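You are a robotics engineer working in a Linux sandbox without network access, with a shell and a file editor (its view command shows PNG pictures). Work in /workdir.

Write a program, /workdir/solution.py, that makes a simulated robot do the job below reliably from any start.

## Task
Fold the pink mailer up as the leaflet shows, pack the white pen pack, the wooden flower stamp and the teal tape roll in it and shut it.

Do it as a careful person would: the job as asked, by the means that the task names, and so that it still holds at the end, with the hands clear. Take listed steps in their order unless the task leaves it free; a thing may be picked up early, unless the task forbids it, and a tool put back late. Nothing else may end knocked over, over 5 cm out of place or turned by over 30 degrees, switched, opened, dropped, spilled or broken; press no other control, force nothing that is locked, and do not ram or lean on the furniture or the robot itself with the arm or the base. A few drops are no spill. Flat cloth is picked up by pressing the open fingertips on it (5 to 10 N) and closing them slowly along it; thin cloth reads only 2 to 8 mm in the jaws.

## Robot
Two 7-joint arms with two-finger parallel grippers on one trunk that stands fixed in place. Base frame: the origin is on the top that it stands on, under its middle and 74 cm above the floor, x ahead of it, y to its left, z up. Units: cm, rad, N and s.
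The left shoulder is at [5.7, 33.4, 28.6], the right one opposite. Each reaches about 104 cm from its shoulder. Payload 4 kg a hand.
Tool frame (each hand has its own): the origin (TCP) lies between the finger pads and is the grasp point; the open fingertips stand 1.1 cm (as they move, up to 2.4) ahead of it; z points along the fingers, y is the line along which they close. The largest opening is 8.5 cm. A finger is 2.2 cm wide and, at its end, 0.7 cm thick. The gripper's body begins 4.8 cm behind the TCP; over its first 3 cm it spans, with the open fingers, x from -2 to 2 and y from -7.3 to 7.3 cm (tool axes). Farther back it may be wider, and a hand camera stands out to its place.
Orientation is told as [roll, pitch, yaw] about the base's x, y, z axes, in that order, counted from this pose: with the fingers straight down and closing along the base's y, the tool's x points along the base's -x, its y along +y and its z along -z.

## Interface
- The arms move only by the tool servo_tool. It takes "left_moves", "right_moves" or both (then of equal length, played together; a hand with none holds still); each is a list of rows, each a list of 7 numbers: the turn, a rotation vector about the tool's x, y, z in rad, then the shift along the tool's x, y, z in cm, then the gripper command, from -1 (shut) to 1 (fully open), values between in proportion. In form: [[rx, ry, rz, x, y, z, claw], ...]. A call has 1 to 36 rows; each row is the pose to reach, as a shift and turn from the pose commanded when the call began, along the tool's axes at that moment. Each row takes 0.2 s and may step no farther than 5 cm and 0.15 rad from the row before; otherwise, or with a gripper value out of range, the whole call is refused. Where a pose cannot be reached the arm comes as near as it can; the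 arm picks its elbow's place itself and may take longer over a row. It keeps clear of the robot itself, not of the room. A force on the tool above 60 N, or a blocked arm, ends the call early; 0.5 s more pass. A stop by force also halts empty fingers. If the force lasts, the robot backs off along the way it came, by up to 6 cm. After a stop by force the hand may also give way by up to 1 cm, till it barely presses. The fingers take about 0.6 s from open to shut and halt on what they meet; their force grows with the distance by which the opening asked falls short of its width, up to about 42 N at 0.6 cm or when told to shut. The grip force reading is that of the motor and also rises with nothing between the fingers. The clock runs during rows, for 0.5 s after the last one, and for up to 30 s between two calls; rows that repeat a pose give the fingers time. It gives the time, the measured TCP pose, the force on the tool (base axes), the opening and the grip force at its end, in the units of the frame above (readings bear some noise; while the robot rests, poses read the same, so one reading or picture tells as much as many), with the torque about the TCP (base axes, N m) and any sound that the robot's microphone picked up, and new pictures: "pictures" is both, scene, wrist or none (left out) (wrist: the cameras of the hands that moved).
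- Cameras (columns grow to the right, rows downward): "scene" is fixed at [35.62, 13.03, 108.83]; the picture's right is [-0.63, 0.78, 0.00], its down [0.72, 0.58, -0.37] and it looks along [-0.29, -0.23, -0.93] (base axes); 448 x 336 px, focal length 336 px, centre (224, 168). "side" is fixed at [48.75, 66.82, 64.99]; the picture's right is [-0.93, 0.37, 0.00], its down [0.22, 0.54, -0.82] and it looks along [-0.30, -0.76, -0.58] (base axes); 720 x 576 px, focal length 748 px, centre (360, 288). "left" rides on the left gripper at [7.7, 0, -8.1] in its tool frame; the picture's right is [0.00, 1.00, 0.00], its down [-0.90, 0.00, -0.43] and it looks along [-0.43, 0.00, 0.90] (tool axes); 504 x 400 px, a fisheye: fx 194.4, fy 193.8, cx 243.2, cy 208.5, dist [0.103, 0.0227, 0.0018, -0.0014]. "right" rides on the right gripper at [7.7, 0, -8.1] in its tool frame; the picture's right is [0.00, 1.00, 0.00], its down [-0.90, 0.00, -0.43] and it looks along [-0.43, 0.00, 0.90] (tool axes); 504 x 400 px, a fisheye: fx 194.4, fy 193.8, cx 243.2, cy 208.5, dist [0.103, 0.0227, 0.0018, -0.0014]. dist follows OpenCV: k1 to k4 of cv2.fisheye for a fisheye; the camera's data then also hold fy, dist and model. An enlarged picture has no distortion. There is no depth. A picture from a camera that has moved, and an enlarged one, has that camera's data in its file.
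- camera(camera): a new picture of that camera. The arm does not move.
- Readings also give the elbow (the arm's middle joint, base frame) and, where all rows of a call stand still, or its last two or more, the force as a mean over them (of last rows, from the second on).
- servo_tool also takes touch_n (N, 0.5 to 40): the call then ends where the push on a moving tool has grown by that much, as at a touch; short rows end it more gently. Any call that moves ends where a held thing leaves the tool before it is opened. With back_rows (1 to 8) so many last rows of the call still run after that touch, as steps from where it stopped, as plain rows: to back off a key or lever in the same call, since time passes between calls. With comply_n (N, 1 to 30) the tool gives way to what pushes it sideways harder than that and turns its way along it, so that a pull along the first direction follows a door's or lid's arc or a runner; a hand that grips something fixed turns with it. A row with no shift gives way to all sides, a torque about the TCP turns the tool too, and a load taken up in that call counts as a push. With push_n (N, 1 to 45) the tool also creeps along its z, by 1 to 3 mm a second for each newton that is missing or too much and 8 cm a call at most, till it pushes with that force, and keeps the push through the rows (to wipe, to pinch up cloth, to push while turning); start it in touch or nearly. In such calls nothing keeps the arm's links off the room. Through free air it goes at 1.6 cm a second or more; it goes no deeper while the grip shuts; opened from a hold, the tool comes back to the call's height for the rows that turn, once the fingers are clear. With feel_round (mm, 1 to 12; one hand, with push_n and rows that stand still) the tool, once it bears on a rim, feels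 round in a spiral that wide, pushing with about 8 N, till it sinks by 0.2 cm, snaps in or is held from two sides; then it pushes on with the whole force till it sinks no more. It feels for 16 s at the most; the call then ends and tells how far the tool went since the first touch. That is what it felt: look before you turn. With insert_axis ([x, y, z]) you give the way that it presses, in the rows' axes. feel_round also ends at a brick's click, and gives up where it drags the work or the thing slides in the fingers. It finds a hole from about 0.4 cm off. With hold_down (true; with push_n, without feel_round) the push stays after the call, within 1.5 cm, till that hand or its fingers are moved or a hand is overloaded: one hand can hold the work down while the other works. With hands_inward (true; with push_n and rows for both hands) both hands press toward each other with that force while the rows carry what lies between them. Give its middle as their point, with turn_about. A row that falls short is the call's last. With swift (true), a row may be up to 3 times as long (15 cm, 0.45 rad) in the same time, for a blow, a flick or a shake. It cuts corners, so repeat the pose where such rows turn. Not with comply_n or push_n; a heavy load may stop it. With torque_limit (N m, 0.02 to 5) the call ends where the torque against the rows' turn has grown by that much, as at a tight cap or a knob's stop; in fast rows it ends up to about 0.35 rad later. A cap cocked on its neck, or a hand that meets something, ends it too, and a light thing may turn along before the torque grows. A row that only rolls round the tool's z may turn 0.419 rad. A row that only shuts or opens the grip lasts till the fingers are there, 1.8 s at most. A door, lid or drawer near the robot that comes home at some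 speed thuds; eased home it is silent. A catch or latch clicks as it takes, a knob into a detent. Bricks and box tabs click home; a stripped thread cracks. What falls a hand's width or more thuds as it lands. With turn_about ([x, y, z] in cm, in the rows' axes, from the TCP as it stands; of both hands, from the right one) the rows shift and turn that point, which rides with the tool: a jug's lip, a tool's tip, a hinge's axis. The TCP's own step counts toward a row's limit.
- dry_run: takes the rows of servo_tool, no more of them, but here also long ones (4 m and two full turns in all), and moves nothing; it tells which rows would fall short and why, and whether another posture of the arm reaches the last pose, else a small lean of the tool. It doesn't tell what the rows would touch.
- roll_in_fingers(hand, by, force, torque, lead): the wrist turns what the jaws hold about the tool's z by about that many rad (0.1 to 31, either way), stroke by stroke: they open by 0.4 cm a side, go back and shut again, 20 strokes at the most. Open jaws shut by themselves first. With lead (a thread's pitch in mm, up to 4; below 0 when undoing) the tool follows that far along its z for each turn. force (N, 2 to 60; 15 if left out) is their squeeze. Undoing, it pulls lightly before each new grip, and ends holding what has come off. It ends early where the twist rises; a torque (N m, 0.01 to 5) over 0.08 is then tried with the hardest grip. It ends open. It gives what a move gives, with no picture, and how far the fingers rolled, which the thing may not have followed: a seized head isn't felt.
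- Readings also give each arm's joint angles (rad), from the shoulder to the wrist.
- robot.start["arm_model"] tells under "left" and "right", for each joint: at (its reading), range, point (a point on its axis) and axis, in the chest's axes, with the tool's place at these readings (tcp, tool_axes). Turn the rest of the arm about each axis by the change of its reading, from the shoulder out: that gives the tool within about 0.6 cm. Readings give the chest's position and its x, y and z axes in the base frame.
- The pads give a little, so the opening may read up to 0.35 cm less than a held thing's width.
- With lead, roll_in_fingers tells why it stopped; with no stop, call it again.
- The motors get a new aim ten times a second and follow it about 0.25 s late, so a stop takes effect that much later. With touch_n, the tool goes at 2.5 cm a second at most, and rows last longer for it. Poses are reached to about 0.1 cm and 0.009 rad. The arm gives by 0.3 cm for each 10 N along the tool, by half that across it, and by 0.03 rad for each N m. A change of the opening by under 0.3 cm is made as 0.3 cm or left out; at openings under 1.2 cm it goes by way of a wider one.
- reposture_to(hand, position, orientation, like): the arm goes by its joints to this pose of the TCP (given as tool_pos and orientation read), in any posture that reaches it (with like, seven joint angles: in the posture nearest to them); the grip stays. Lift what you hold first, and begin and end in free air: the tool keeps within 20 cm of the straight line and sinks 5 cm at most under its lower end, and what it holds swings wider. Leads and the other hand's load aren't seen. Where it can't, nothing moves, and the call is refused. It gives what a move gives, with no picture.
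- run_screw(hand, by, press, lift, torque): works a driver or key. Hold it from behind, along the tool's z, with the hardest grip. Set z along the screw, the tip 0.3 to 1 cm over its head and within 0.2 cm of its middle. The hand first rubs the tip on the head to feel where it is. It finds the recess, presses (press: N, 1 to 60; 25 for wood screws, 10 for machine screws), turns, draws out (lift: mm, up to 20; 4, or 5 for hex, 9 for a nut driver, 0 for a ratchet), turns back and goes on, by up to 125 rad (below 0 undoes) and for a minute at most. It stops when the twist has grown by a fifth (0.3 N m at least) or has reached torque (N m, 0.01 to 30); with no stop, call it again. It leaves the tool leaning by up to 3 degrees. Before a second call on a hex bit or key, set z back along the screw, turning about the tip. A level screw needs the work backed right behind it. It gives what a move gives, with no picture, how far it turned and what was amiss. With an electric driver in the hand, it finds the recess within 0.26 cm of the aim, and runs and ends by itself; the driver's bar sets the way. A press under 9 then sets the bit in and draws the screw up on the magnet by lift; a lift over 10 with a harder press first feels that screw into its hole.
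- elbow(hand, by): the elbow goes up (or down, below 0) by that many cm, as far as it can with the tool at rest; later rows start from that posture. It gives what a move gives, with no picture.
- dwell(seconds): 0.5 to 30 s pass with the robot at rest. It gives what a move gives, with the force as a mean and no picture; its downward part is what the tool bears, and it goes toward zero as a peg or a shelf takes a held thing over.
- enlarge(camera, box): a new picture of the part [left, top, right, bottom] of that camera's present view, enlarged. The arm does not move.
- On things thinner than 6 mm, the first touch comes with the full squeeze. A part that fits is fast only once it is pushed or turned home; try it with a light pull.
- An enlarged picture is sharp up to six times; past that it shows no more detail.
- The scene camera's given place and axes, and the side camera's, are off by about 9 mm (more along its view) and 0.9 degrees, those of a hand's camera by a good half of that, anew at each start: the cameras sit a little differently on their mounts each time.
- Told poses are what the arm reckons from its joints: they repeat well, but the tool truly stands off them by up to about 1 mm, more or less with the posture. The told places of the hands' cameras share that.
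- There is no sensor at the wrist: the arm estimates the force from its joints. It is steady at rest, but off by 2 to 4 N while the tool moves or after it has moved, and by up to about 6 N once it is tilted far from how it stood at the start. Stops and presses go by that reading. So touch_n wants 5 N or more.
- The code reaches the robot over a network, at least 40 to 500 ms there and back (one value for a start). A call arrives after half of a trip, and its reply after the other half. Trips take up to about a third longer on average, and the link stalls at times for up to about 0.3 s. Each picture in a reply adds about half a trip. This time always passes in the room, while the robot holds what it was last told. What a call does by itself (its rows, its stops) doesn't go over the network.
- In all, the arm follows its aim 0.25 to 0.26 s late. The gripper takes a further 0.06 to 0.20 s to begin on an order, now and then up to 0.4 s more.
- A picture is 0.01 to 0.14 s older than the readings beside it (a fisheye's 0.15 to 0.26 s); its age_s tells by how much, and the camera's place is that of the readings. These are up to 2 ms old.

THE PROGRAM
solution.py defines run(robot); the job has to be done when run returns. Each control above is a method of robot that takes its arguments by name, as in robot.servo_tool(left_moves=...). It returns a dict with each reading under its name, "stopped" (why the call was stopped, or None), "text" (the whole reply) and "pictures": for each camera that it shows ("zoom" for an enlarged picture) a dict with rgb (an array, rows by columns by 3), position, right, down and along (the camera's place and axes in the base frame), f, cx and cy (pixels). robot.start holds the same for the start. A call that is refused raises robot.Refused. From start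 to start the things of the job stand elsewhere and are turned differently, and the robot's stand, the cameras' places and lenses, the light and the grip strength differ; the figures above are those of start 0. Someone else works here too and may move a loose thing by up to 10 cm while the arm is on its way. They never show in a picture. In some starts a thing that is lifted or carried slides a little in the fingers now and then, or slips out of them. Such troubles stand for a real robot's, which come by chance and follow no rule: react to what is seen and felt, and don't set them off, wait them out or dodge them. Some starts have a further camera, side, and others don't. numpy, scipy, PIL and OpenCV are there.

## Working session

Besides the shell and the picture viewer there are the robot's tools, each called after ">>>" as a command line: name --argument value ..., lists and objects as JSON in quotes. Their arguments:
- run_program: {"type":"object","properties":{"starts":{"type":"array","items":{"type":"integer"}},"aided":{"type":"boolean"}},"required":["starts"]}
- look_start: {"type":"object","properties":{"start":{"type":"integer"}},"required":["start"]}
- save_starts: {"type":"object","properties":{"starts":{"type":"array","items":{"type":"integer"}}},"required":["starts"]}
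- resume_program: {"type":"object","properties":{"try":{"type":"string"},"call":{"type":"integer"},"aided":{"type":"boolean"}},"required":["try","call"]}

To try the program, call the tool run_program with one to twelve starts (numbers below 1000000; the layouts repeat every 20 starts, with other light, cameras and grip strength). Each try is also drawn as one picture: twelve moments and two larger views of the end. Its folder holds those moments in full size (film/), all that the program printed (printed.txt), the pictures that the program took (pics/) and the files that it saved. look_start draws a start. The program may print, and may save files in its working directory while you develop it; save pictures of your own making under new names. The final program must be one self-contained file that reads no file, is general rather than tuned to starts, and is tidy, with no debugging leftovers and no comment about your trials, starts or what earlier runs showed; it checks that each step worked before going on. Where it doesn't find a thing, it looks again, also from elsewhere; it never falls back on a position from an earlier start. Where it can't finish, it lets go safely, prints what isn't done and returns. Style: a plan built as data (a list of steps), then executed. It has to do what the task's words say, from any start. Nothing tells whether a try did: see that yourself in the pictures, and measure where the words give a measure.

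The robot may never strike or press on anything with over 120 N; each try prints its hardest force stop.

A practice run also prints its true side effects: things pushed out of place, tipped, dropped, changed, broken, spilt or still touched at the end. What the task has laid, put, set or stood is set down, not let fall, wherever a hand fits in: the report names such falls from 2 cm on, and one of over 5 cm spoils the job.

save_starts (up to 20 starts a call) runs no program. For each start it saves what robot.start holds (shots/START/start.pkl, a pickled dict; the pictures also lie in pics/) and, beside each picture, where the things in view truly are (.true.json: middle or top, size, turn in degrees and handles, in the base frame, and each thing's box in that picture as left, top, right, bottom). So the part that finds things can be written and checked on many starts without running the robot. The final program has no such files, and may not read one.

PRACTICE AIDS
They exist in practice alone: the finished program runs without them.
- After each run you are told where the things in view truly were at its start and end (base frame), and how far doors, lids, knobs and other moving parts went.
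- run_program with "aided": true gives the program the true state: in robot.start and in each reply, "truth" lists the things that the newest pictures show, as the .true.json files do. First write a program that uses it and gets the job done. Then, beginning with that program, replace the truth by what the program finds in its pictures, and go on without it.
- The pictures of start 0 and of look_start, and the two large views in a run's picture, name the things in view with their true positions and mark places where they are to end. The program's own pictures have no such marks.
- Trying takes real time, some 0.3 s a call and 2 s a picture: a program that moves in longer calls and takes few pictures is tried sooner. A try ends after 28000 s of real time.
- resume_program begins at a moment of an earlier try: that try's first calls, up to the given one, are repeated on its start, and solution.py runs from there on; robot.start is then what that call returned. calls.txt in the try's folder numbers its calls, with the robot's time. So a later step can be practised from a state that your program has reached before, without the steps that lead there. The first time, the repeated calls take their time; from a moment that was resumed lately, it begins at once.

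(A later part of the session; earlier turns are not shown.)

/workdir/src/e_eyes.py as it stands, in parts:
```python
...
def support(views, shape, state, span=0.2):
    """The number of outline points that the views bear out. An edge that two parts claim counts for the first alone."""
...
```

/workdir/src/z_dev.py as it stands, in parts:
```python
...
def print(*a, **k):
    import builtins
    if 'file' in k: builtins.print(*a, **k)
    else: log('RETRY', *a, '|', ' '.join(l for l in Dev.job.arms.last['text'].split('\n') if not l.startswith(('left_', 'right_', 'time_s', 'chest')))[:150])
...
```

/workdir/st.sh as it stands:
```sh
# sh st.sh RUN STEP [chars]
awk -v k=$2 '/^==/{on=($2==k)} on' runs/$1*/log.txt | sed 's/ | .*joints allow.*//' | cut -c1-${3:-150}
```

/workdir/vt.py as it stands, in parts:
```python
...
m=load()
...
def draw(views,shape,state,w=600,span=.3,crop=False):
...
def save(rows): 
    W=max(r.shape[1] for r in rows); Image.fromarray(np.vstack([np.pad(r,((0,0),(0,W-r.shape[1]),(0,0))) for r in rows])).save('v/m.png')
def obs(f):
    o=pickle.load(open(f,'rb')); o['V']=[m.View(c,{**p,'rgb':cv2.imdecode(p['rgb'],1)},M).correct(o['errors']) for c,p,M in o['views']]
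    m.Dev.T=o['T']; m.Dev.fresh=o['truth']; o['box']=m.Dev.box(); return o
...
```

```bash
cd /workdir && grep -h -e INBOX -e held -e EVENT runs/059_start3{00,02,10}/log.txt | grep -v 'left the' | cut -c1-170; sh st.sh 059_start300 21; sh st.sh 059_start303 17 | head -24
```

```text
  held right slid [ 0.06 -0.03 -0.23] pitch -0 err [-0.04 -0.04  0.21]
  INBOX flower seen [2.69 2.88 0.3 ] flower[2.6  2.85 0.3 ] a0 t0
  held left slid [-0.02 -0.04 -0.03] pitch 1 err [-0.03  0.12  0.06]
EVENT #343 flower slid [-0.67 -0.04 -2.29] tilt 0
EVENT #344 flower let go [-0.1  0.5  0. ] to z 1.2 yaw 2 tilt 0 hand 7 off
  INBOX tape seen [-3.22  2.64  0.26] tape[-3.04  2.72  0.3 ] a67 t0
EVENT #384 flower moved [ -0.6 -10.1   0. ] to z 1.2 yaw 23 tilt 0 hand 32 off
EVENT #384 tape moved [ 1.9 -9.   0. ] to z 1.1 yaw 24 tilt 0 hand 28 off
EVENT #384 pink moved [ 1.3 -9.6  0. ] hand 28 off
  held right slid [-0.17  0.    0.09] pitch 1 err [ 0.02  0.04 -0.03]
EVENT #394 pen let go [ 0.5  0.9 -1.9] to z 1.2 yaw -2 tilt 0 hand 6 off
  INBOX pen seen [ 0.35 -2.27  0.32] flower[5.26 3.15 0.3 ] a0 t0 tape[-1.35  3.01  0.3 ] a66 t0 pen[ 0.33 -2.18  0.35] a3 t0
EVENT #412 pen moved [-1.2 11.8  0. ] to z 1.3 yaw -17 tilt 0 hand 8 off
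EVENT #412 flower moved [-0.5 13.8  0. ] to z 1.3 yaw -16 tilt 0 hand 10 off
  held left slid [-0.08 -0.01 -0.  ] pitch -2 err [ 0.35  0.12 -0.08]
  INBOX flower seen [2.74 2.6  0.58] flower[2.68 2.64 0.3 ] a0 t0
  held left slid [-0.06 -0.02  0.07] pitch 1 err [ 0.18  0.15 -0.13]
EVENT #342 flower let go [-0.4  1.6  0. ] to z 1.2 yaw 5 tilt 0 hand 8 off
EVENT #343 tape let go [ 0.1 -0.2 -1.3] to z 1.1 yaw 2 tilt 0 hand 3 off
  INBOX tape seen [-3.59  2.5   0.31] tape[-3.67  2.49  0.3 ] a7 t0
  held left slid [0.01 0.   0.01] pitch -1 err [ 0.21  0.01 -0.09]
EVENT #388 pen let go [ 0.2  0.4 -1.9] to z 1.2 yaw 1 tilt 0 hand 6 off
  INBOX pen seen [ 0.21 -1.65  0.33] flower[4.4  2.77 0.3 ] a5 t0 tape[-3.57  2.47  0.3 ] a6 t0 pen[ 0.23 -1.73  0.35] a5 t0
EVENT #420 pen moved [ 0.1  1.  -0.3] to z 1.2 yaw 2 tilt 0 hand 8 off
EVENT #420 tape moved [ 0.6  0.1 -0.6] to z 1.1 yaw 3 tilt 0 hand 13 off
EVENT #436 pen moved [1.1 0.7 0.5] to z 1.7 yaw 3 tilt 3 hand 14 off
EVENT #436 flower moved [0.9 0.5 0.7] to z 1.9 yaw 3 tilt 3 hand 16 off
EVENT #436 tape moved [1.3 0.7 0.3] to z 1.4 yaw 3 tilt 3 hand 10 off
EVENT #443 flower moved [-0.3 -0.3  0.4] to z 2.5 yaw 2 tilt 6 hand 15 off
EVENT #458 pen moved [ 0.9  0.3 -1.6] to z 1.2 yaw -4 tilt 0 hand 14 off
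EVENT #458 flower moved [ 0.9  0.6 -2.2] to z 1.2 yaw -3 tilt 0 hand 17 off
EVENT #458 tape moved [ 0.6  0.3 -0.9] to z 1.1 yaw -4 tilt 0 hand 11 off
EVENT #458 pink moved [ 0.9  0.2 -1.4] hand 14 off
EVENT #473 pen moved [0.8 0.8 0.9] to z 2.1 yaw 2 tilt 5 hand 14 off
EVENT #473 flower moved [0.8 0.8 1.2] to z 2.4 yaw 1 tilt 5 hand 16 off
EVENT #473 tape moved [1.  0.8 0.5] to z 1.6 yaw 2 tilt 5 hand 10 off
EVENT #485 pen moved [-0.1  0.1 -1.5] to z 1.2 yaw 1 tilt 0 hand 15 off
EVENT #485 flower moved [-0.1  0.1 -2.1] to z 1.2 yaw 1 tilt 0 hand 17 off
EVENT #485 tape moved [ 0.   0.1 -0.9] to z 1.1 yaw 0 tilt 0 hand 12 off
EVENT #500 pen moved [0.7 0.9 0.8] to z 2.0 yaw 1 tilt 5 hand 14 off
EVENT #500 flower moved [0.7 0.8 1.2] to z 2.4 yaw 1 tilt 5 hand 16 off
EVENT #500 tape moved [0.9 0.8 0.5] to z 1.6 yaw 2 tilt 5 hand 10 off
EVENT #512 pen moved [ 0.4  0.  -1.5] to z 1.2 yaw -2 tilt 0 hand 15 off
EVENT #512 flower moved [ 0.4  0.3 -2. ] to z 1.2 yaw -2 tilt 0 hand 17 off
EVENT #512 tape moved [ 0.3  0.  -0.8] to z 1.1 yaw -2 tilt 0 hand 11 off
EVENT #527 pen moved [0.8 1.1 1. ] to z 2.2 yaw 1 tilt 6 hand 14 off
EVENT #527 flower moved [0.9 0.9 1.4] to z 2.6 yaw 1 tilt 6 hand 16 off
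EVENT #527 tape moved [0.9 1.1 0.6] to z 1.7 yaw 1 tilt 6 hand 10 off
EVENT #527 pink moved [0.8 1.1 0.9] hand 13 off
  held left slid [-0.06 -0.02 -0.04] pitch 1 err [-0.08 -0.2   0.12]
  INBOX flower seen [2.79 3.4  0.33] flower[2.72 3.04 0.3 ] a1 t0
  held left slid [-0.05 -0.04  0.01] pitch 1 err [-0.05 -0.07  0.07]
EVENT #340 flower let go [-0.1  0.5  0. ] to z 1.2 yaw 0 tilt 0 hand 7 off
  INBOX tape seen [-3.12  2.55  0.36] tape[-3.13  2.65  0.3 ] a68 t0
EVENT #380 flower moved [-1.4 -7.7  0. ] to z 1.2 yaw 21 tilt 0 hand 34 off
EVENT #380 tape moved [ 0.6 -7.2  0. ] to z 1.1 yaw 23 tilt 0 hand 29 off
EVENT #380 pink moved [-0.1 -7.4  0. ] hand 30 off
  held right slid [-0.48  0.    0.41] pitch -2 err [ 0.36 -0.14 -0.32]
EVENT #390 pen let go [ 0.2  0.6 -2. ] to z 1.2 yaw -2 tilt 0 hand 6 off
  INBOX pen seen [ 0.29 -1.83  0.24] flower[4.76 2.86 0.3 ] a-1 t0 tape[-1.95  2.89  0.3 ] a68 t0 pen[ 0.38 -1.8   0.35] a1 t0
EVENT #408 flower moved [ 1.1 11.3  0. ] to z 1.2 yaw -13 tilt 0 hand 10 off
EVENT #440 pen moved [ 0.   0.  -0.6] to z 1.2 yaw 0 tilt 0 hand 7 off
EVENT #440 tape moved [ 0.   0.  -0.6] to z 1.1 yaw 0 tilt 0 hand 11 off
== 21 shut the lid #464 632s
#466 641s L(1.8,-2.0,9.9|5.1) F(0,4,2) d(-0.0,0.1,0|0) llw=89 l=55 rlw=89 rwt=81 tf=112 bw-
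#467 644s L(1.7,-5.4,7.9|5.2) F(3,6,18) d(0.1,-0.1,-1|0) fw=89 l=82 tf=97
#468 648s L(1.7,-5.4,7.9|5.2) F(3,7,18) R(-9.7,-0.4,7.3|7.2) F(1,1,30) d(0.1,-0.1,-1|0) 
#469 650s L(1.7,-5.7,8.5|5.0) F(0,2,-2) d(0.1,-0.1,-1|0) 
#470 652s L(1.7,-5.6,17.5|5.0) F(0,1,-0) d(0.1,-0.1,-1|0) bw=91 lwt=85 rlw-
#471 652s R(-9.7,-0.3,8.9|6.9) F(1,1,-1) d(0.1,-0.1,-1|0) lwt=84 >> stopped in row 1 (right hand): the held thing left the tool; the commanded pose is
#472 653s R(-9.7,-0.3,9.8|6.9) F(1,-0,-1) d(0.1,-0.1,-1|0) 
#473 655s L(17.6,-10.0,20.2|5.0) F(-0,1,-1) d(0.1,-0.1,-1|0) rlw=89 rwt-
#474 656s R(-27.0,-11.8,18.5|6.9) F(2,0,1) d(0.1,-0.1,-1|0) rbe=90 rfe=90 riw=98 row=90 rwt=81 bw- lbe- liw- llw- low-
  see#478 n=772 1.0s err(0.13,0.01,-0.3) l=93~1/82 tf=90~4/97
== 17 pack the white pen pack #349 601s
  spot#354 pen r38 c=1.6 err(0.0,0.3,0.0,0)
#355 609s rep left 0.04 
#356 611s R(-22.3,-15.5,18.1|5.6) F(-2,1,-0) d(-0.0,-0.2,0|0) bw=89 fw=90 lbe=90 l=-3 rbe- rfe- riw- row-
#357 613s rep right 0.07 
#359 615s rep right 0.07 
  spot#363 pen r12 c=0.9 err(-0.2,-0.1,-0.3,0)
  spot#367 pen r12 c=0.7 err(-0.1,-0.1,-0.2,0)
#368 626s R(31.6,17.1,3.3|6.4) F(-0,0,1) d(-0.0,-0.2,0|0) rbe=90 rfe=90 riw=101 row=90 fw- lbe- lfe- liw- low- lwt-
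#369 629s R(31.7,17.2,0.9|6.4) F(-1,1,1) d(-0.0,-0.2,0|0)  >> stopped in row 11 (right hand): the force on the tool changed by as much as was asked; t
#370 630s R(31.6,16.9,1.8|6.4) F(-1,0,-2) d(-0.0,-0.2,0|0) 
#371 632s R(31.6,17.0,1.4|4.4) F(-1,1,-1) d(-0.0,-0.2,0|0) 
  spot#374 pen r12 c=0.5 err(0.1,-0.1,-0.0,1)
#375 636s R(31.5,17.0,4.5|4.4) F(-2,-2,-1) d(-0.0,-0.2,0|0) 
  see#379 n=380 0.4s err(-0.21,0.01,-0.1)
EVENT #380 flower moved [ 20.5 -39.2 -74. ] to z -72.8 yaw -35 tilt 0 hand 94 off
EVENT #380 tape moved [ 17.8 -39.5 -74. ] to z -72.9 yaw -29 tilt 0 hand 96 off
EVENT #380 pink moved [ 13.5 -40.5 -74. ] hand 96 off
#381 650s rep right 0.02 
RETRY Trying again: the mailer is not to be seen
#388 667s rep right 0.06 
#390 676s R(31.7,17.1,1.6|4.3) F(-2,-1,3) d(-41.7,-9.3,-29|0) bw- l- rbe- rfe- riw- row- rwt-
#391 677s L(46.5,-25.2,30.0|8.5) F(-1,1,-2) d(-41.7,-9.3,-29|0) 
#392 680s L(22.2,-8.6,20.9|8.5) F(-1,0,-1) d(-41.7,-9.3,-29|0) 
```

```bash
cd /workdir && for r in 302 300 310; do sh st.sh 059_start$r 17 130| grep -A5 held; done; sh st.sh 059_start302 16 130| grep -A7 held; sh st.sh 059_start302 18 150;  sh st.sh 059_start310 18 150 | head -12
```

```text
  held left slid [0.01 0.   0.01] pitch -1 err [ 0.21  0.01 -0.09]
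#386 626s L(4.3,-1.4,5.7|4.3) F(0,0,-1) d(-0.2,-0.1,-0|0) bw=89 rbe=90 rfe=90 riw=93 row=90 rwt=87 lbe- lfe- low-
#387 628s L(4.3,-1.5,3.8|4.3) F(4,-1,9) d(-0.2,-0.1,-0|0) fw=89
EVENT #388 pen let go [ 0.2  0.4 -1.9] to z 1.2 yaw 1 tilt 0 hand 6 off
#388 630s L(4.2,-1.6,3.9|5.0) F(1,-2,0) d(-0.3,-0.5,-0|0) fw=88 liw=108 l=-4 rbe=89 rfe=89 rwt=86
#389 632s L(4.3,-2.8,13.5|5.0) F(1,0,-1) d(-0.2,-0.4,-0|0) l=-3 liw-
  held right slid [-0.17  0.    0.09] pitch 1 err [ 0.02  0.04 -0.03]
#392 537s R(4.5,-1.2,6.0|4.3) F(2,2,0) d(-0.0,0.2,-1|0) bw=90 fw=90 liw=98 lwt=81 l-
#393 540s R(4.5,-1.3,3.9|4.3) F(2,0,1) d(0.1,0.1,-1|0) l=-2 >> stopped in row 9 (right hand): the force on the tool changed by as 
EVENT #394 pen let go [ 0.5  0.9 -1.9] to z 1.2 yaw -2 tilt 0 hand 6 off
#394 541s R(4.5,-1.3,4.0|5.0) F(2,-0,0) d(0.0,-0.3,-1|0) bw=89 fw=89 lwt=82 l=-4 riw=100
#395 543s R(4.5,-2.7,13.6|5.0) F(2,1,-0) d(0.1,-0.2,-1|0) l=-3 liw-
  held right slid [-0.48  0.    0.41] pitch -2 err [ 0.36 -0.14 -0.32]
#388 459s R(4.6,-1.4,6.4|4.3) F(0,1,1) d(0.1,0.1,0|0) fw=90 liw=109 lwt=70 l-
#389 462s R(4.6,-1.4,3.9|4.3) F(-3,2,2) d(0.1,0.1,0|0) fw=89
EVENT #390 pen let go [ 0.2  0.6 -2. ] to z 1.2 yaw -2 tilt 0 hand 6 off
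#390 463s R(4.6,-1.4,3.9|5.0) F(-1,1,1) d(0.1,-0.2,-0|0) fw=88 liw=108 l=-3
#391 465s R(4.6,-2.7,14.1|5.0) F(-1,0,-0) d(0.1,-0.2,0|0) liw-
  held left slid [-0.06 -0.02  0.07] pitch 1 err [ 0.18  0.15 -0.13]
#341 572s L(-3.1,2.4,3.5|4.4) F(-0,-1,-1) d(-0.2,-0.1,-0|0) bw=89 l=-3 rbe=90 riw=93 rfe- row-
EVENT #342 flower let go [-0.4  1.6  0. ] to z 1.2 yaw 5 tilt 0 hand 8 off
#342 575s L(-3.6,2.4,2.1|4.4) F(1,1,-0) d(-0.2,-0.1,-0|0)  >> stopped in row 9 (left hand): the force on the tool changed by as mu
EVENT #343 tape let go [ 0.1 -0.2 -1.3] to z 1.1 yaw 2 tilt 0 hand 3 off
#343 576s L(-3.6,2.4,2.3|5.1) F(0,1,-1) d(-0.2,-0.1,-0|0) 
#344 578s L(-3.1,-3.3,11.5|5.1) F(-0,0,-1) d(-0.2,-0.1,-0|0) rwt=87 rbe- riw-
  see#348 n=579 0.5s err(-0.15,0.20,0.1)
== 18 fold in the first wing #397 639s
#398 640s R(-23.0,-15.1,17.9|3.0) F(1,-2,-1) d(-0.3,-0.0,-0|0) 
  see#403 n=466 0.5s err(-0.20,0.30,-0.6) POSE!
#404 646s L(6.2,-5.2,3.8|3.2) F(1,-0,-1) d(-0.3,-0.2,1|0) bw=89 fw=88 liw=108 l=-3 low- lwt-
#405 648s L(6.2,-5.3,3.8|0.3) F(0,-0,-0) d(-0.3,-0.2,0|0) fw=89 l=-2
#406 650s L(9.8,-4.9,3.9|0.3) F(-1,-1,-0) d(2.6,-0.8,9|0) rfe=90
#407 652s L(6.2,-5.2,3.8|0.3) F(-2,-1,-0) d(-0.3,-0.1,-0|0) fw=90 rbe=90
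  see#411 n=429 0.2s err(-0.20,0.23,-0.0) POSE! fw=90~0/90
#413 660s R(-5.9,2.4,14.3|0.0) F(-44,9,29) d(0.9,-0.6,1|9) fw=89 lbe=90 llw=13 lwt=70 l=43 rbe=89 riw=94 bw- lfe-
#414 665s L(8.2,-5.7,4.0|0.3) F(32,-9,13) R(-5.6,2.4,14.3|0.0) F(-43,10,27) d(1.2,-0.7,1|9) 
#415 668s R(-13.8,-0.3,13.3|0.0) F(-0,3,1) d(-0.6,-1.0,6|2) fw=90 llw=17 low=90 l=34 rbe=90 riw=95 rwt=85 lbe- liw-
  see#419 n=279 1.1s err(-0.14,0.46,0.0) POSE! llw=90~4/19
== 18 fold in the first wing #399 468s
#400 469s R(-20.4,-8.9,18.1|5.0) F(1,-0,1) d(0.0,0.1,0|0) 
  see#405 n=471 0.3s err(-0.02,-0.10,-1.3)
#406 473s L(6.3,-5.2,3.8|3.2) F(-1,-0,1) d(0.1,-0.1,1|0) rbe=90 rfe=90 riw=98 row=90 lbe- low- lwt-
#407 474s L(6.3,-5.2,3.8|0.3) F(-2,-1,1) d(0.2,-0.0,1|0) fw=89
EVENT #408 flower moved [ 1.1 11.3  0. ] to z 1.2 yaw -13 tilt 0 hand 10 off
#408 478s L(13.9,-11.4,3.8|0.3) F(-1,1,0) d(9.1,-5.0,-13|0) 
#409 479s L(6.2,-5.1,3.9|0.3) F(-2,-1,0) d(0.1,0.1,-0|0) fw=90
  see#413 n=342 0.2s err(0.17,-0.05,-0.2) fw=90~0/90
#415 486s rep right 0.05 
#417 491s R(-5.3,3.2,13.6|0.0) F(-27,11,15) d(3.6,-0.7,1|5) fw=91 lbe=91 liw=107 llw=20 low=90 lwt=70 bw- lfe- l-
#418 496s L(7.7,-5.7,3.7|0.3) F(22,-11,5) R(-5.1,3.1,13.5|0.0) F(-25,10,14) d(3.7,-0.6,1|6) lbe=92 liw=108 llw=24 lwt=69 rbe=89
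```

```bash
cd /workdir && sh st.sh 054_start9 21 150 | head -6; tail -3 runs/054_start9/log.txt; cat > t8.py <<'E'
from vt import *
import sys
rows=[]
for r,a in (('059_start300',82),('059_start310',78.5),('054_start9',90.6)):
    o=obs(sorted(glob.glob(f'runs/{r}/o*_box.pkl'))[-1]); st={**o['state'],'lid':a,'flap':179-a}
    st.update({k:89.5 for k in m.FOLDS if k not in('floor','lid','flap')})
    rows.append(draw(o['V'],m.Mailer,st,400,.35,True))
    print(a,[(a,[m.support([v],m.Mailer,{**st,'lid':a,'flap':179-a},.35) for v in o['V']]) for a in (74,78,82,86,90,94)])
save(rows)
E
python3 t8.py
```

```text
== 21 shut the lid #385 477s
#386 482s L(1.8,5.8,23.8|5.0) F(-2,-2,1) d(0.2,0.2,-0|0) 
#387 487s L(1.9,-2.0,9.6|5.0) F(-1,-1,2) d(0.2,0.2,-0|0) llw=89 l=58 rlw=89 rwt=84 tf=110 bw-
#388 490s L(1.7,-5.7,6.9|5.0) F(-2,-1,2) d(0.2,0.2,-0|0) fw=89 l=91 rfe=90 tf=89 rlw-
#389 494s L(1.7,-5.7,6.9|5.0) F(-1,-0,2) R(-9.8,-0.3,7.2|7.4) F(-3,1,29) d(0.2,0.2,-0|0) 
#390 495s L(1.7,-5.8,8.4|5.0) F(-0,-4,1) d(0.2,0.2,-0|0) 
  see#399 n=795 1.6s err(0.20,-0.12,-0.1) rfe=84~1/90 rbe=82~2/90 riw=89~6/95 lfe=85~3/90 l=89~0/91
== END 399
real 1199.0949084758759
82 [(74, [92, 94, 127, 84]), (78, [92, 97, 129, 89]), (82, [92, 98, 133, 93]), (86, [92, 100, 133, 103]), (90, [92, 102, 149, 105]), (94, [92, 100, 151, 105])]
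78.5 [(74, [118, 104, 103, 71]), (78, [116, 108, 106, 81]), (82, [117, 109, 107, 81]), (86, [126, 85, 107, 76]), (90, [138, 83, 117, 84]), (94, [139, 82, 125, 90])]
90.6 [(74, [89, 88, 125, 85]), (78, [90, 92, 128, 87]), (82, [90, 114, 130, 89]), (86, [90, 118, 130, 94]), (90, [90, 119, 149, 94]), (94, [90, 117, 152, 94])]
```

View /workdir/v/m.png

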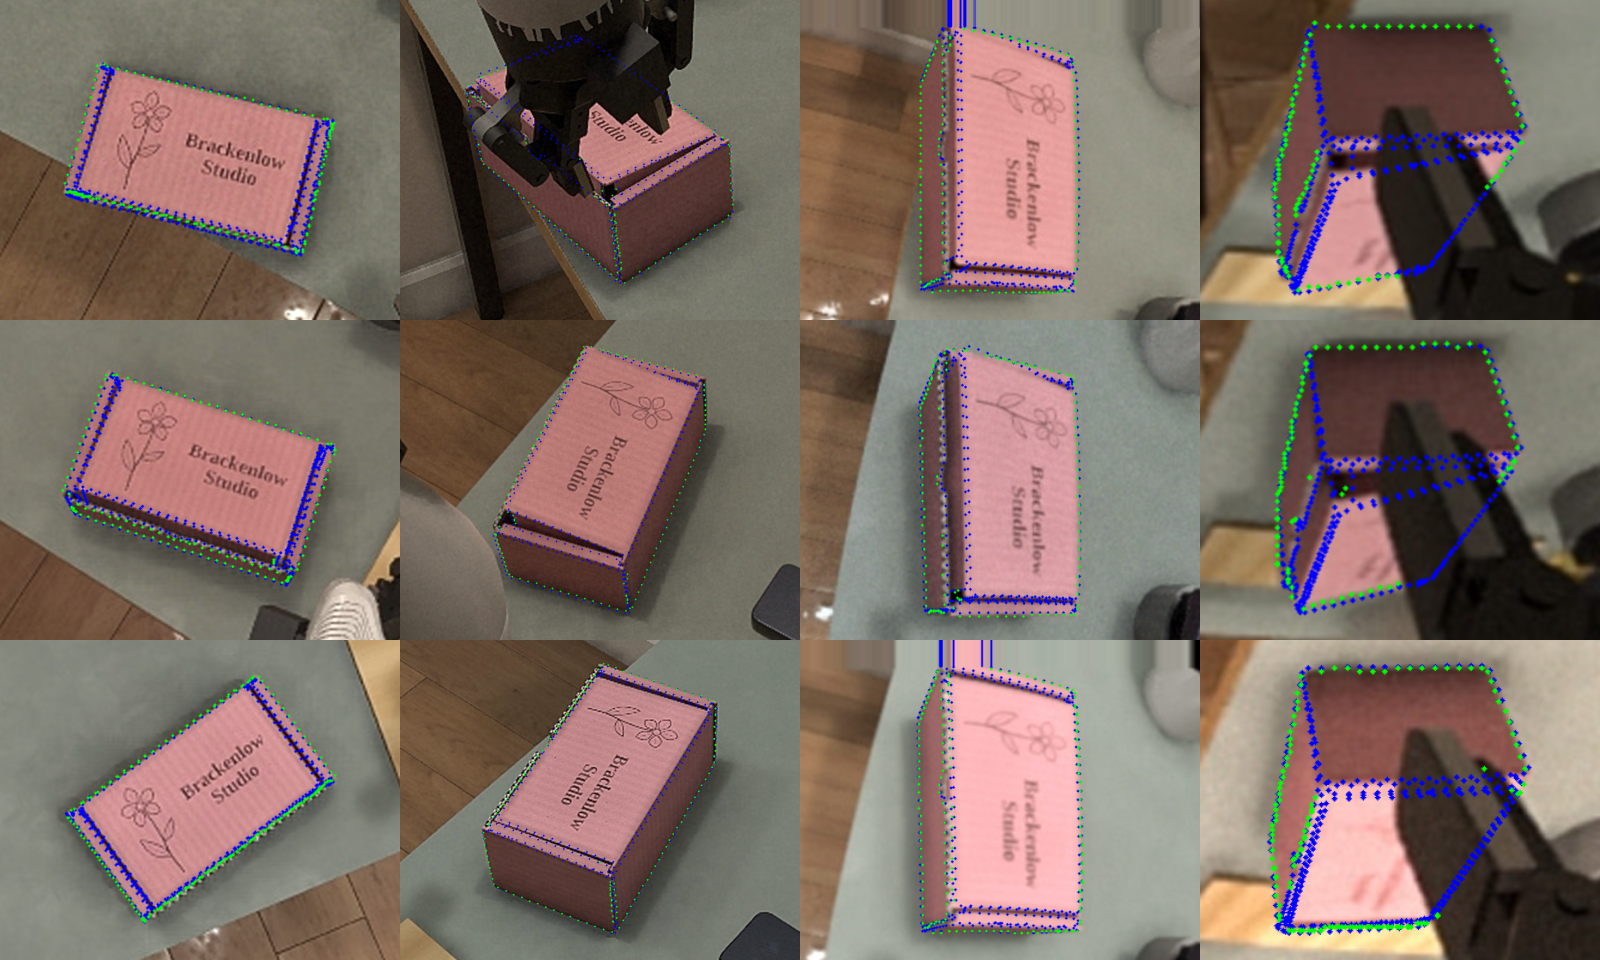

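```bash
cd /workdir && wc -l src/*.py && cat src/a_core.py
```

```text
  221 src/a_core.py
  142 src/c_shapes.py
  195 src/e_eyes.py
  650 src/m_job.py
    1 src/y_starts.py
  169 src/z_dev.py
   19 src/zz_run.py
 1397 total
"""Fold the pink mailer, pack the pen pack, the stamp and the tape roll in it, and shut it.

Lengths are in cm and angles in degrees. The mailer's own frame has its origin on the table under
the middle of its floor, u along the floor's long side, v toward the lid and z up.
"""
import re
from collections import Counter, namedtuple
from contextlib import suppress
from itertools import product

import cv2
import numpy as np
from scipy import linalg, ndimage
from scipy.spatial.transform import Rotation

# ---------------------------------------------------------------- geometry

X, Y, Z = np.eye(3)
HANDS = ("left", "right")
DOWN = np.diag([-1.0, 1.0, -1.0])
FULL = 8.5
UPPER_ARM, FOREARM, WRIST = 42.1, 31.4, 31.0
MIRROR = {"left": -1, "right": 1}
SWIVEL = {"left": (-35, 55), "right": (0, 55)}
HOME = {"left": (32, 12, 22), "right": (44, -32, 20)}
BRISK = {"step": 8.0, "twist": 20.0, "swift": True}
Pose = namedtuple("Pose", "p R gap")


class Failed(Exception):
    """A step could not be done."""


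def require(condition, otherwise):
    if not condition:
        raise Failed(otherwise)


def vec(*a):
    return np.array(a, float)


def unit(v):
    return np.asarray(v, float) / np.linalg.norm(v)


def sin(a):
    return np.sin(np.radians(a))


def cos(a):
    return np.cos(np.radians(a))


def wrap(a):
    return (a + 180) % 360 - 180


def azimuth(v):
    return np.degrees(np.arctan2(v[1], v[0]))


def turn(rotvec):
    """The rotation matrix of a rotation vector in degrees."""
    return cv2.Rodrigues(np.radians(np.asarray(rotvec, float)))[0]


def tool(camera, lean_u=0.0, lean_v=0.0):
    """Tool axes with the camera toward that azimuth and the hand leaning toward +u and +v."""
    return turn(vec(-lean_v, lean_u, 0)) @ turn(Z * (camera + 180)) @ DOWN


def tool_angles(R):
    """The inverse of tool()."""
    up = -R[:, 2]
    lean = up[:2] * np.degrees(np.arccos(np.clip(up[2], -1, 1))) / max(np.hypot(*up[:2]), 1e-9)
    return vec(azimuth(turn(vec(lean[1], -lean[0], 0)) @ R[:, 0]), *lean)


def reach(gap):
    """How far the fingertips stand ahead of the TCP at this opening."""
    return float(np.interp(gap, [0, 2, 4, 6, 7.5, FULL], [2.4, 2.38, 2.2, 1.85, 1.45, 1.1]))


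# ---------------------------------------------------------------- arms


class Arms:
    """Moves the hands through poses given in the base frame."""

    def __init__(self, robot):
        self.robot = robot
        self.last = robot.start
        self.heard = ""
        self.aim = {hand: self.measured(hand) for hand in HANDS}
        chest = vec(*self.last["chest position"])
        self.shoulder = {"left": chest + vec(5.7, 33.4, 0), "right": chest + vec(5.7, -33.4, 0)}

    def call(self, name, **arguments):
        try:
            reply = getattr(self.robot, name)(**arguments)
        except self.robot.Refused as why:
            raise Failed(f"{name} was refused: {why}") from why
        if "left_tool_pos" in reply:
            self.last = reply
        self.heard += " ".join(re.findall(r"heard: .*", reply["text"]))
        return reply

    def measured(self, hand):
        R = Rotation.from_euler("xyz", self.last[hand + "_orientation"]).as_matrix() @ DOWN
        gap = float(np.clip(self.last[hand + "_gripper_width"], 0, FULL))
        return Pose(vec(*self.last[hand + "_tool_pos"]), R, gap)

    def force(self, hand):
        return vec(*self.last[hand + "_wrist_force"])

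    def move(self, paths, step=4.0, twist=8.0, laden=False, **options):
        """Run each hand through its list of poses, in rows of at most that shift and turn.

        Returns whether a touch that was asked for ended the move. Any other stop is a failure, except that
        card may slide off the fingers of a hand that is not laden.
        """
        rows = {hand: [] for hand in paths}
        now = dict(self.aim)
        for k in range(max(map(len, paths.values()))):
            goal = {hand: path[min(k, len(path) - 1)] for hand, path in paths.items()}
            spin = {h: Rotation.from_matrix(now[h].R.T @ goal[h].R).as_rotvec(degrees=True) for h in goal}
            need = max(max(np.linalg.norm(goal[h].p - now[h].p) / step, np.linalg.norm(spin[h]) / twist) for h in goal)
            for t in np.linspace(0, 1, max(int(np.ceil(need - 1e-6)), 1) + 1)[1:]:
                for h, g in goal.items():
                    rows[h].append(Pose(now[h].p + t * (g.p - now[h].p), now[h].R @ turn(t * spin[h]), g.gap))
            now.update(goal)
        first, total = 0, max(map(len, rows.values()))
        while first < total:
            part = {hand: rows[hand][first:first + 36] for hand in rows}
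            moves = {hand + "_moves": [self.row(self.aim[hand], pose) for pose in part[hand]] for hand in part}
            reply = self.call("servo_tool", **moves, **options)
            why = reply["stopped"] or ("out of reach" if "out of reach" in reply["text"] else None)
            for hand, poses in part.items():
                self.aim[hand] = poses[-1]
                if why or "push_n" in options:
                    self.aim[hand] = self.measured(hand)._replace(gap=poses[-1].gap)
            if why and not laden and "left the tool" in reply["text"]:
                done = first + int(re.search(r"row (\d+)", reply["text"]).group(1)) - 1
                return self.move({hand: rows[hand][done:] for hand in rows}, step, twist, **options)
            if why and "touch_n" in options and "left the tool" not in reply["text"]:
                return True
            if why:
                raise Failed(why)
            first += 36
        return False

    @staticmethod
    def row(start, pose):
        spin = Rotation.from_matrix(start.R.T @ pose.R).as_rotvec()
        return [*map(float, spin), *map(float, start.R.T @ (pose.p - start.p)), 2 * pose.gap / FULL - 1]

    def swivel(self, hand):
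        """How far the elbow is swung outward from its highest place."""
        pose = self.aim[hand]
        n = unit(pose.p - WRIST * pose.R[:, 2] - self.shoulder[hand])
        up, elbow = unit(Z - n[2] * n), vec(*self.last[hand + "_elbow"]) - self.shoulder[hand]
        return MIRROR[hand] * azimuth((elbow @ up, elbow @ np.cross(n, up)))

    def posture(self, hand, pose, swivel):
        """The joint angles that reach the pose with the elbow swung outward by that much."""
        line = pose.p - WRIST * pose.R[:, 2] - self.shoulder[hand]
        d, n = np.linalg.norm(line), unit(line)
        up = turn(n * MIRROR[hand] * swivel) @ unit(Z - n[2] * n)
        along = np.clip((UPPER_ARM ** 2 + d ** 2 - FOREARM ** 2) / (2 * UPPER_ARM * d), -1, 1)
        upper = along * n + np.sqrt(1 - along ** 2) * up
        R, joints = np.eye(3), []
        for link in (upper, unit(line - UPPER_ARM * upper), pose.R[:, 2]):
            local = R.T @ link
            spin, bend = azimuth(local), np.degrees(np.arccos(np.clip(local[2], -1, 1)))
            joints += [-MIRROR[hand] * spin, bend]
            R = R @ turn(Z * spin) @ turn(Y * bend)
        return vec(-joints[0], *joints[1:], -MIRROR[hand] * azimuth(-R.T @ pose.R[:, 0]))

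    def travel(self, hand, goal, height=0.0, via=None, laden=False):
        """Take a hand through free air: up to that height, across, and down to the goal.

        A turn of the wrist that would swing the elbow too far is made by the joints, at the hand's home.
        """
        start, end = (q._replace(p=vec(*q.p[:2], max(q.p[2], height))) for q in (self.aim[hand], goal))
        low, high = SWIVEL[hand]
        roll = self.posture(hand, end, 0)[6] - self.posture(hand, start, 0)[6]
        if abs(roll) > 120 or abs(roll) > 35 and not low < self.swivel(hand) + 0.42 * roll < high:
            self.go_home(hand, goal.R, height)
            start = self.aim[hand]._replace(p=vec(*HOME[hand][:2], max(HOME[hand][2], height)))
        between = [] if via is None else [end._replace(p=vec(*via[:2], end.p[2]))]
        return self.move({hand: [start, *between, end, goal]}, **({"laden": True} if laden else BRISK))

    def strain(self, hand, *poses):
        """A measure of how awkward it is for an arm to go from its home through these poses."""
        poses = (poses[0]._replace(p=vec(*HOME[hand])), *poses)
        joints = np.array([self.posture(hand, pose, np.mean(SWIVEL[hand])) for pose in poses])
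        spans = vec(*[np.linalg.norm(q.p - WRIST * q.R[:, 2] - self.shoulder[hand]) for q in poses[1:]])
        excess = np.r_[np.abs(joints[:, 5]) - 105, np.abs(joints[:, 6]) - 145, 5 * (np.abs(spans - 46) - 18)]
        return 10 * np.maximum(excess, 0).sum() + np.abs(np.diff(joints[:, 6])).sum() + spans.sum()

    def go_home(self, hand, R=None, height=0.0):
        """Take a hand out of the way, leaning less as it goes, and give it these tool axes there."""
        now = self.aim[hand]
        camera, *lean = tool_angles(now.R)
        home = Pose(vec(*HOME[hand][:2], max(HOME[hand][2], height)), tool(camera, *np.clip(lean, -20, 20)), now.gap)
        self.move({hand: [now._replace(p=vec(*now.p[:2], max(now.p[2], height))), home]}, **BRISK)
        if R is not None:
            self.reposture(hand, home._replace(R=R))

    def reposture(self, hand, pose):
        """Take a hand to a pose by the joints. A hand that leans outward keeps its elbow high, clear of the room."""
        leans_out = MIRROR[hand] * pose.R[1, 2] > 0.45
        joints = self.posture(hand, pose, 5 if leans_out else np.mean(SWIVEL[hand]))
        reply = self.call("reposture_to", hand=hand, position=pose.p.tolist(), like=np.radians(joints).tolist(),
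                          orientation=Rotation.from_matrix(pose.R @ DOWN).as_euler("xyz").tolist())
        self.aim[hand] = self.measured(hand)._replace(gap=pose.gap) if reply["stopped"] else pose
        require(not reply["stopped"], reply["stopped"])

    def wait(self, seconds):
        self.call("dwell", seconds=seconds)
```

```bash
cd /workdir && cat src/c_shapes.py
```

```text
# ---------------------------------------------------------------- shapes

CARD = 0.3
Fold = namedtuple("Fold", "parent hinge outward plate")


class Plate:
    """A flat piece, with points along its outline, the outward direction at each, and points on its face."""

    def __init__(self, outline, thickness=CARD, spacing=0.7):
        self.thickness = thickness
        self.corners = np.c_[np.array(outline, float), np.zeros(len(outline))]
        sides = np.roll(self.corners, -1, 0) - self.corners
        up = unit(np.cross(self.corners, sides).sum(0))
        edge, outward = [], []
        for corner, side in zip(self.corners, sides):
            n = max(1, round(np.linalg.norm(side) / spacing))
            edge += [corner + side * (k + 0.5) / n for k in range(n)]
            outward += [unit(np.cross(side, up))] * n
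        self.edge, self.outward = np.array(edge), np.array(outward)
        self.face, self.around = ((self.edge + by * self.outward)[1::3] for by in (-0.6, 1.0))


def blank():
    """The mailer's panels as they lie flat. Those that it has twice are named with the sign of their end."""
    def across(*half):
        return Plate([*half, *[(-u, v) for u, v in half[::-1]]])

    folds = {
        "floor": Fold(None, 0 * X, X, across((9.33, -5.15), (9.33, 5.15))),
        "front": Fold("floor", -5.15 * Y, -Y, across((9.15, -5.15), (9.15, -12.45), (1.1, -12.45), (0.55, -11.45))),
        "back": Fold("floor", 5.15 * Y, Y, across((9.15, 5.15), (9.15, 12.48))),
        "lid": Fold("back", 12.48 * Y, Y, across((8.25, 12.48), (8.25, 22.5))),
        "flap": Fold("lid", 22.5 * Y, Y, across((7.85, 22.5), (7.85, 27.2), (7.2, 28.6), (5.8, 29.22))),
    }
    for s in (1, -1):
        def end(*outline):
            return Plate([(s * u, v) for u, v in outline])

        def along(*half):
            return end(*half, *[(u, -v) for u, v in half[::-1]])

        ear = ((9.0, 5.45), (13.75, 5.45), (13.75, 10.6), (11.5, 12.13), (9.0, 12.18))
        wing = ((0, 0.25), (1.5, 0.45), (3, 1.1), (4.6, 2.3), (5.7, 3.6), (6.42, 4.7), (6.42, 7.2), (0, 9.3))
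        folds["outer", s] = Fold("floor", 9.33 * s * X, s * X, along((9.33, 5.32), (16.63, 5.32)))
        folds["top", s] = Fold(("outer", s), 16.63 * s * X, s * X, along((16.63, 4.9), (17.31, 4.9)))
        folds["inner", s] = Fold(("top", s), 17.31 * s * X, s * X, along((17.31, 4.9), (24.43, 4.65), (24.43, 1), (24.67, 0.9)))
        folds["front ear", s] = Fold("front", 9.0 * s * X, s * X, end(*[(u, -v) for u, v in ear]))
        folds["back ear", s] = Fold("back", 9.0 * s * X, s * X, end(*ear))
        folds["wing", s] = Fold("lid", 8.17 * s * X, s * X, end(*[(8.17 + w, 12.48 + r) for w, r in wing]))
    return folds


FOLDS = blank()


class Mailer:
    """The mailer in a state: x, y and yaw of its floor, and the angle of each fold that is not flat."""

    @staticmethod
    def parts(state):
        frames = {None: (turn(Z * state["yaw"]), vec(state["x"], state["y"], CARD / 2))}
        for name, fold in FOLDS.items():
            (R, t), bend = frames[fold.parent], turn(state.get(name, 0) * vec(fold.outward[1], -fold.outward[0], 0))
            frames[name] = R @ bend, t + R @ (fold.hinge - bend @ fold.hinge)
        return [(fold.plate, *frames[name]) for name, fold in FOLDS.items()]

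    @staticmethod
    def colour(r, g, b):
        return np.clip(5 * (r + b - 2 * g) / (r + 80), -0.3, 1.1)


class Thing:
    """A thing to pack, in a state: x, y and z of the middle of its underside, its yaw and its pitch.

    One whose sides are much darker than its top is known by its top alone.
    """

    def __init__(self, name, size, colour, is_round=False, by_top=False):
        self.name, self.size, self.colour = name, vec(*size), colour
        corners = [(cos(a), sin(a)) for a in range(0, 360, 15)] if is_round else [(1, -1), (1, 1), (-1, 1), (-1, -1)]
        self.plate = Plate(corners * self.size[:2] / 2, 0 if by_top else size[2], 0.5)
        self.turns = [0] if is_round else np.arange(0, 180, 60 / size[0])

    def parts(self, state):
        R = turn(Z * state["yaw"]) @ turn(Y * state.get("pitch", 0))
        return [(self.plate, R, foot_of(state) + R[:, 2] * (self.size[2] - self.plate.thickness / 2))]


def foot_of(state):
    return vec(state["x"], state["y"], state["z"])


def woody(r, g, b):
    red, yellow = np.log((r + 15) / (g + 15)), np.log((g + 15) / (b + 15))
    return np.min([3.3 * red, 6.6 * yellow - 0.3, (r - b) / 22 - 0.2], 0).clip(0, 1.25) ** 3


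def teal(r, g, b):
    return np.clip(4 * (g - r) / (g + 40) - 0.15, 0, 1.2)


def white(r, g, b):
    return 3 * np.log(np.maximum(b, 70) / 130) + teal(r, g, b)


STAMP = Thing("wooden flower stamp", (5.0, 3.8, 1.8), woody)
TAPE = Thing("teal tape roll", (4.4, 4.4, 1.6), teal, is_round=True)
PEN = Thing("white pen pack", (14.8, 4.4, 1.7), white, by_top=True)


def rim(parts, eye):
    """The outline points in sight from the eye: their part, their place in it, and their outward direction there."""
    owner = np.concatenate([np.full(len(part[0].edge), k) for k, part in enumerate(parts)])
    local = []
    for plate, R, t in parts:
        seen_from = (eye - t) @ R
        side = np.full(len(plate.edge), np.sign(seen_from[2]))
        if plate.thickness > CARD:
            side[((seen_from - plate.edge) * plate.outward).sum(1) > 0] *= -1
        local.append(plate.edge + np.outer(side, Z * plate.thickness / 2))
    local, outward = np.concatenate(local), np.concatenate([part[0].outward for part in parts])
    points, free = placed(parts, owner, local), np.ones(len(owner), bool)
    for k, (plate, R, t) in enumerate(parts):
        a, b = (eye - t) @ R, (points - t) @ R
        hit = (a + (b - a) * (a[2] / (a[2] - b[:, 2] + 1e-9))[:, None])[:, :2]
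        inside = ((hit > plate.corners.min(0)[:2] + 0.1) & (hit < plate.corners.max(0)[:2] - 0.1)).all(1)
        free &= ~(inside & (a[2] * b[:, 2] < 0) & (owner != k))
    return owner[free], local[free], outward[free]


def placed(parts, owner, local):
    """Points of parts in the base frame."""
    R, t = (np.array([part[k] for part in parts]) for k in (1, 2))
    return np.einsum("nij,nj->ni", R[owner], local) + t[owner]


def outline(shape, state):
    """All outline points of a shape in the base frame."""
    return np.concatenate([plate.edge @ R.T + t for plate, R, t in shape.parts(state)])
```

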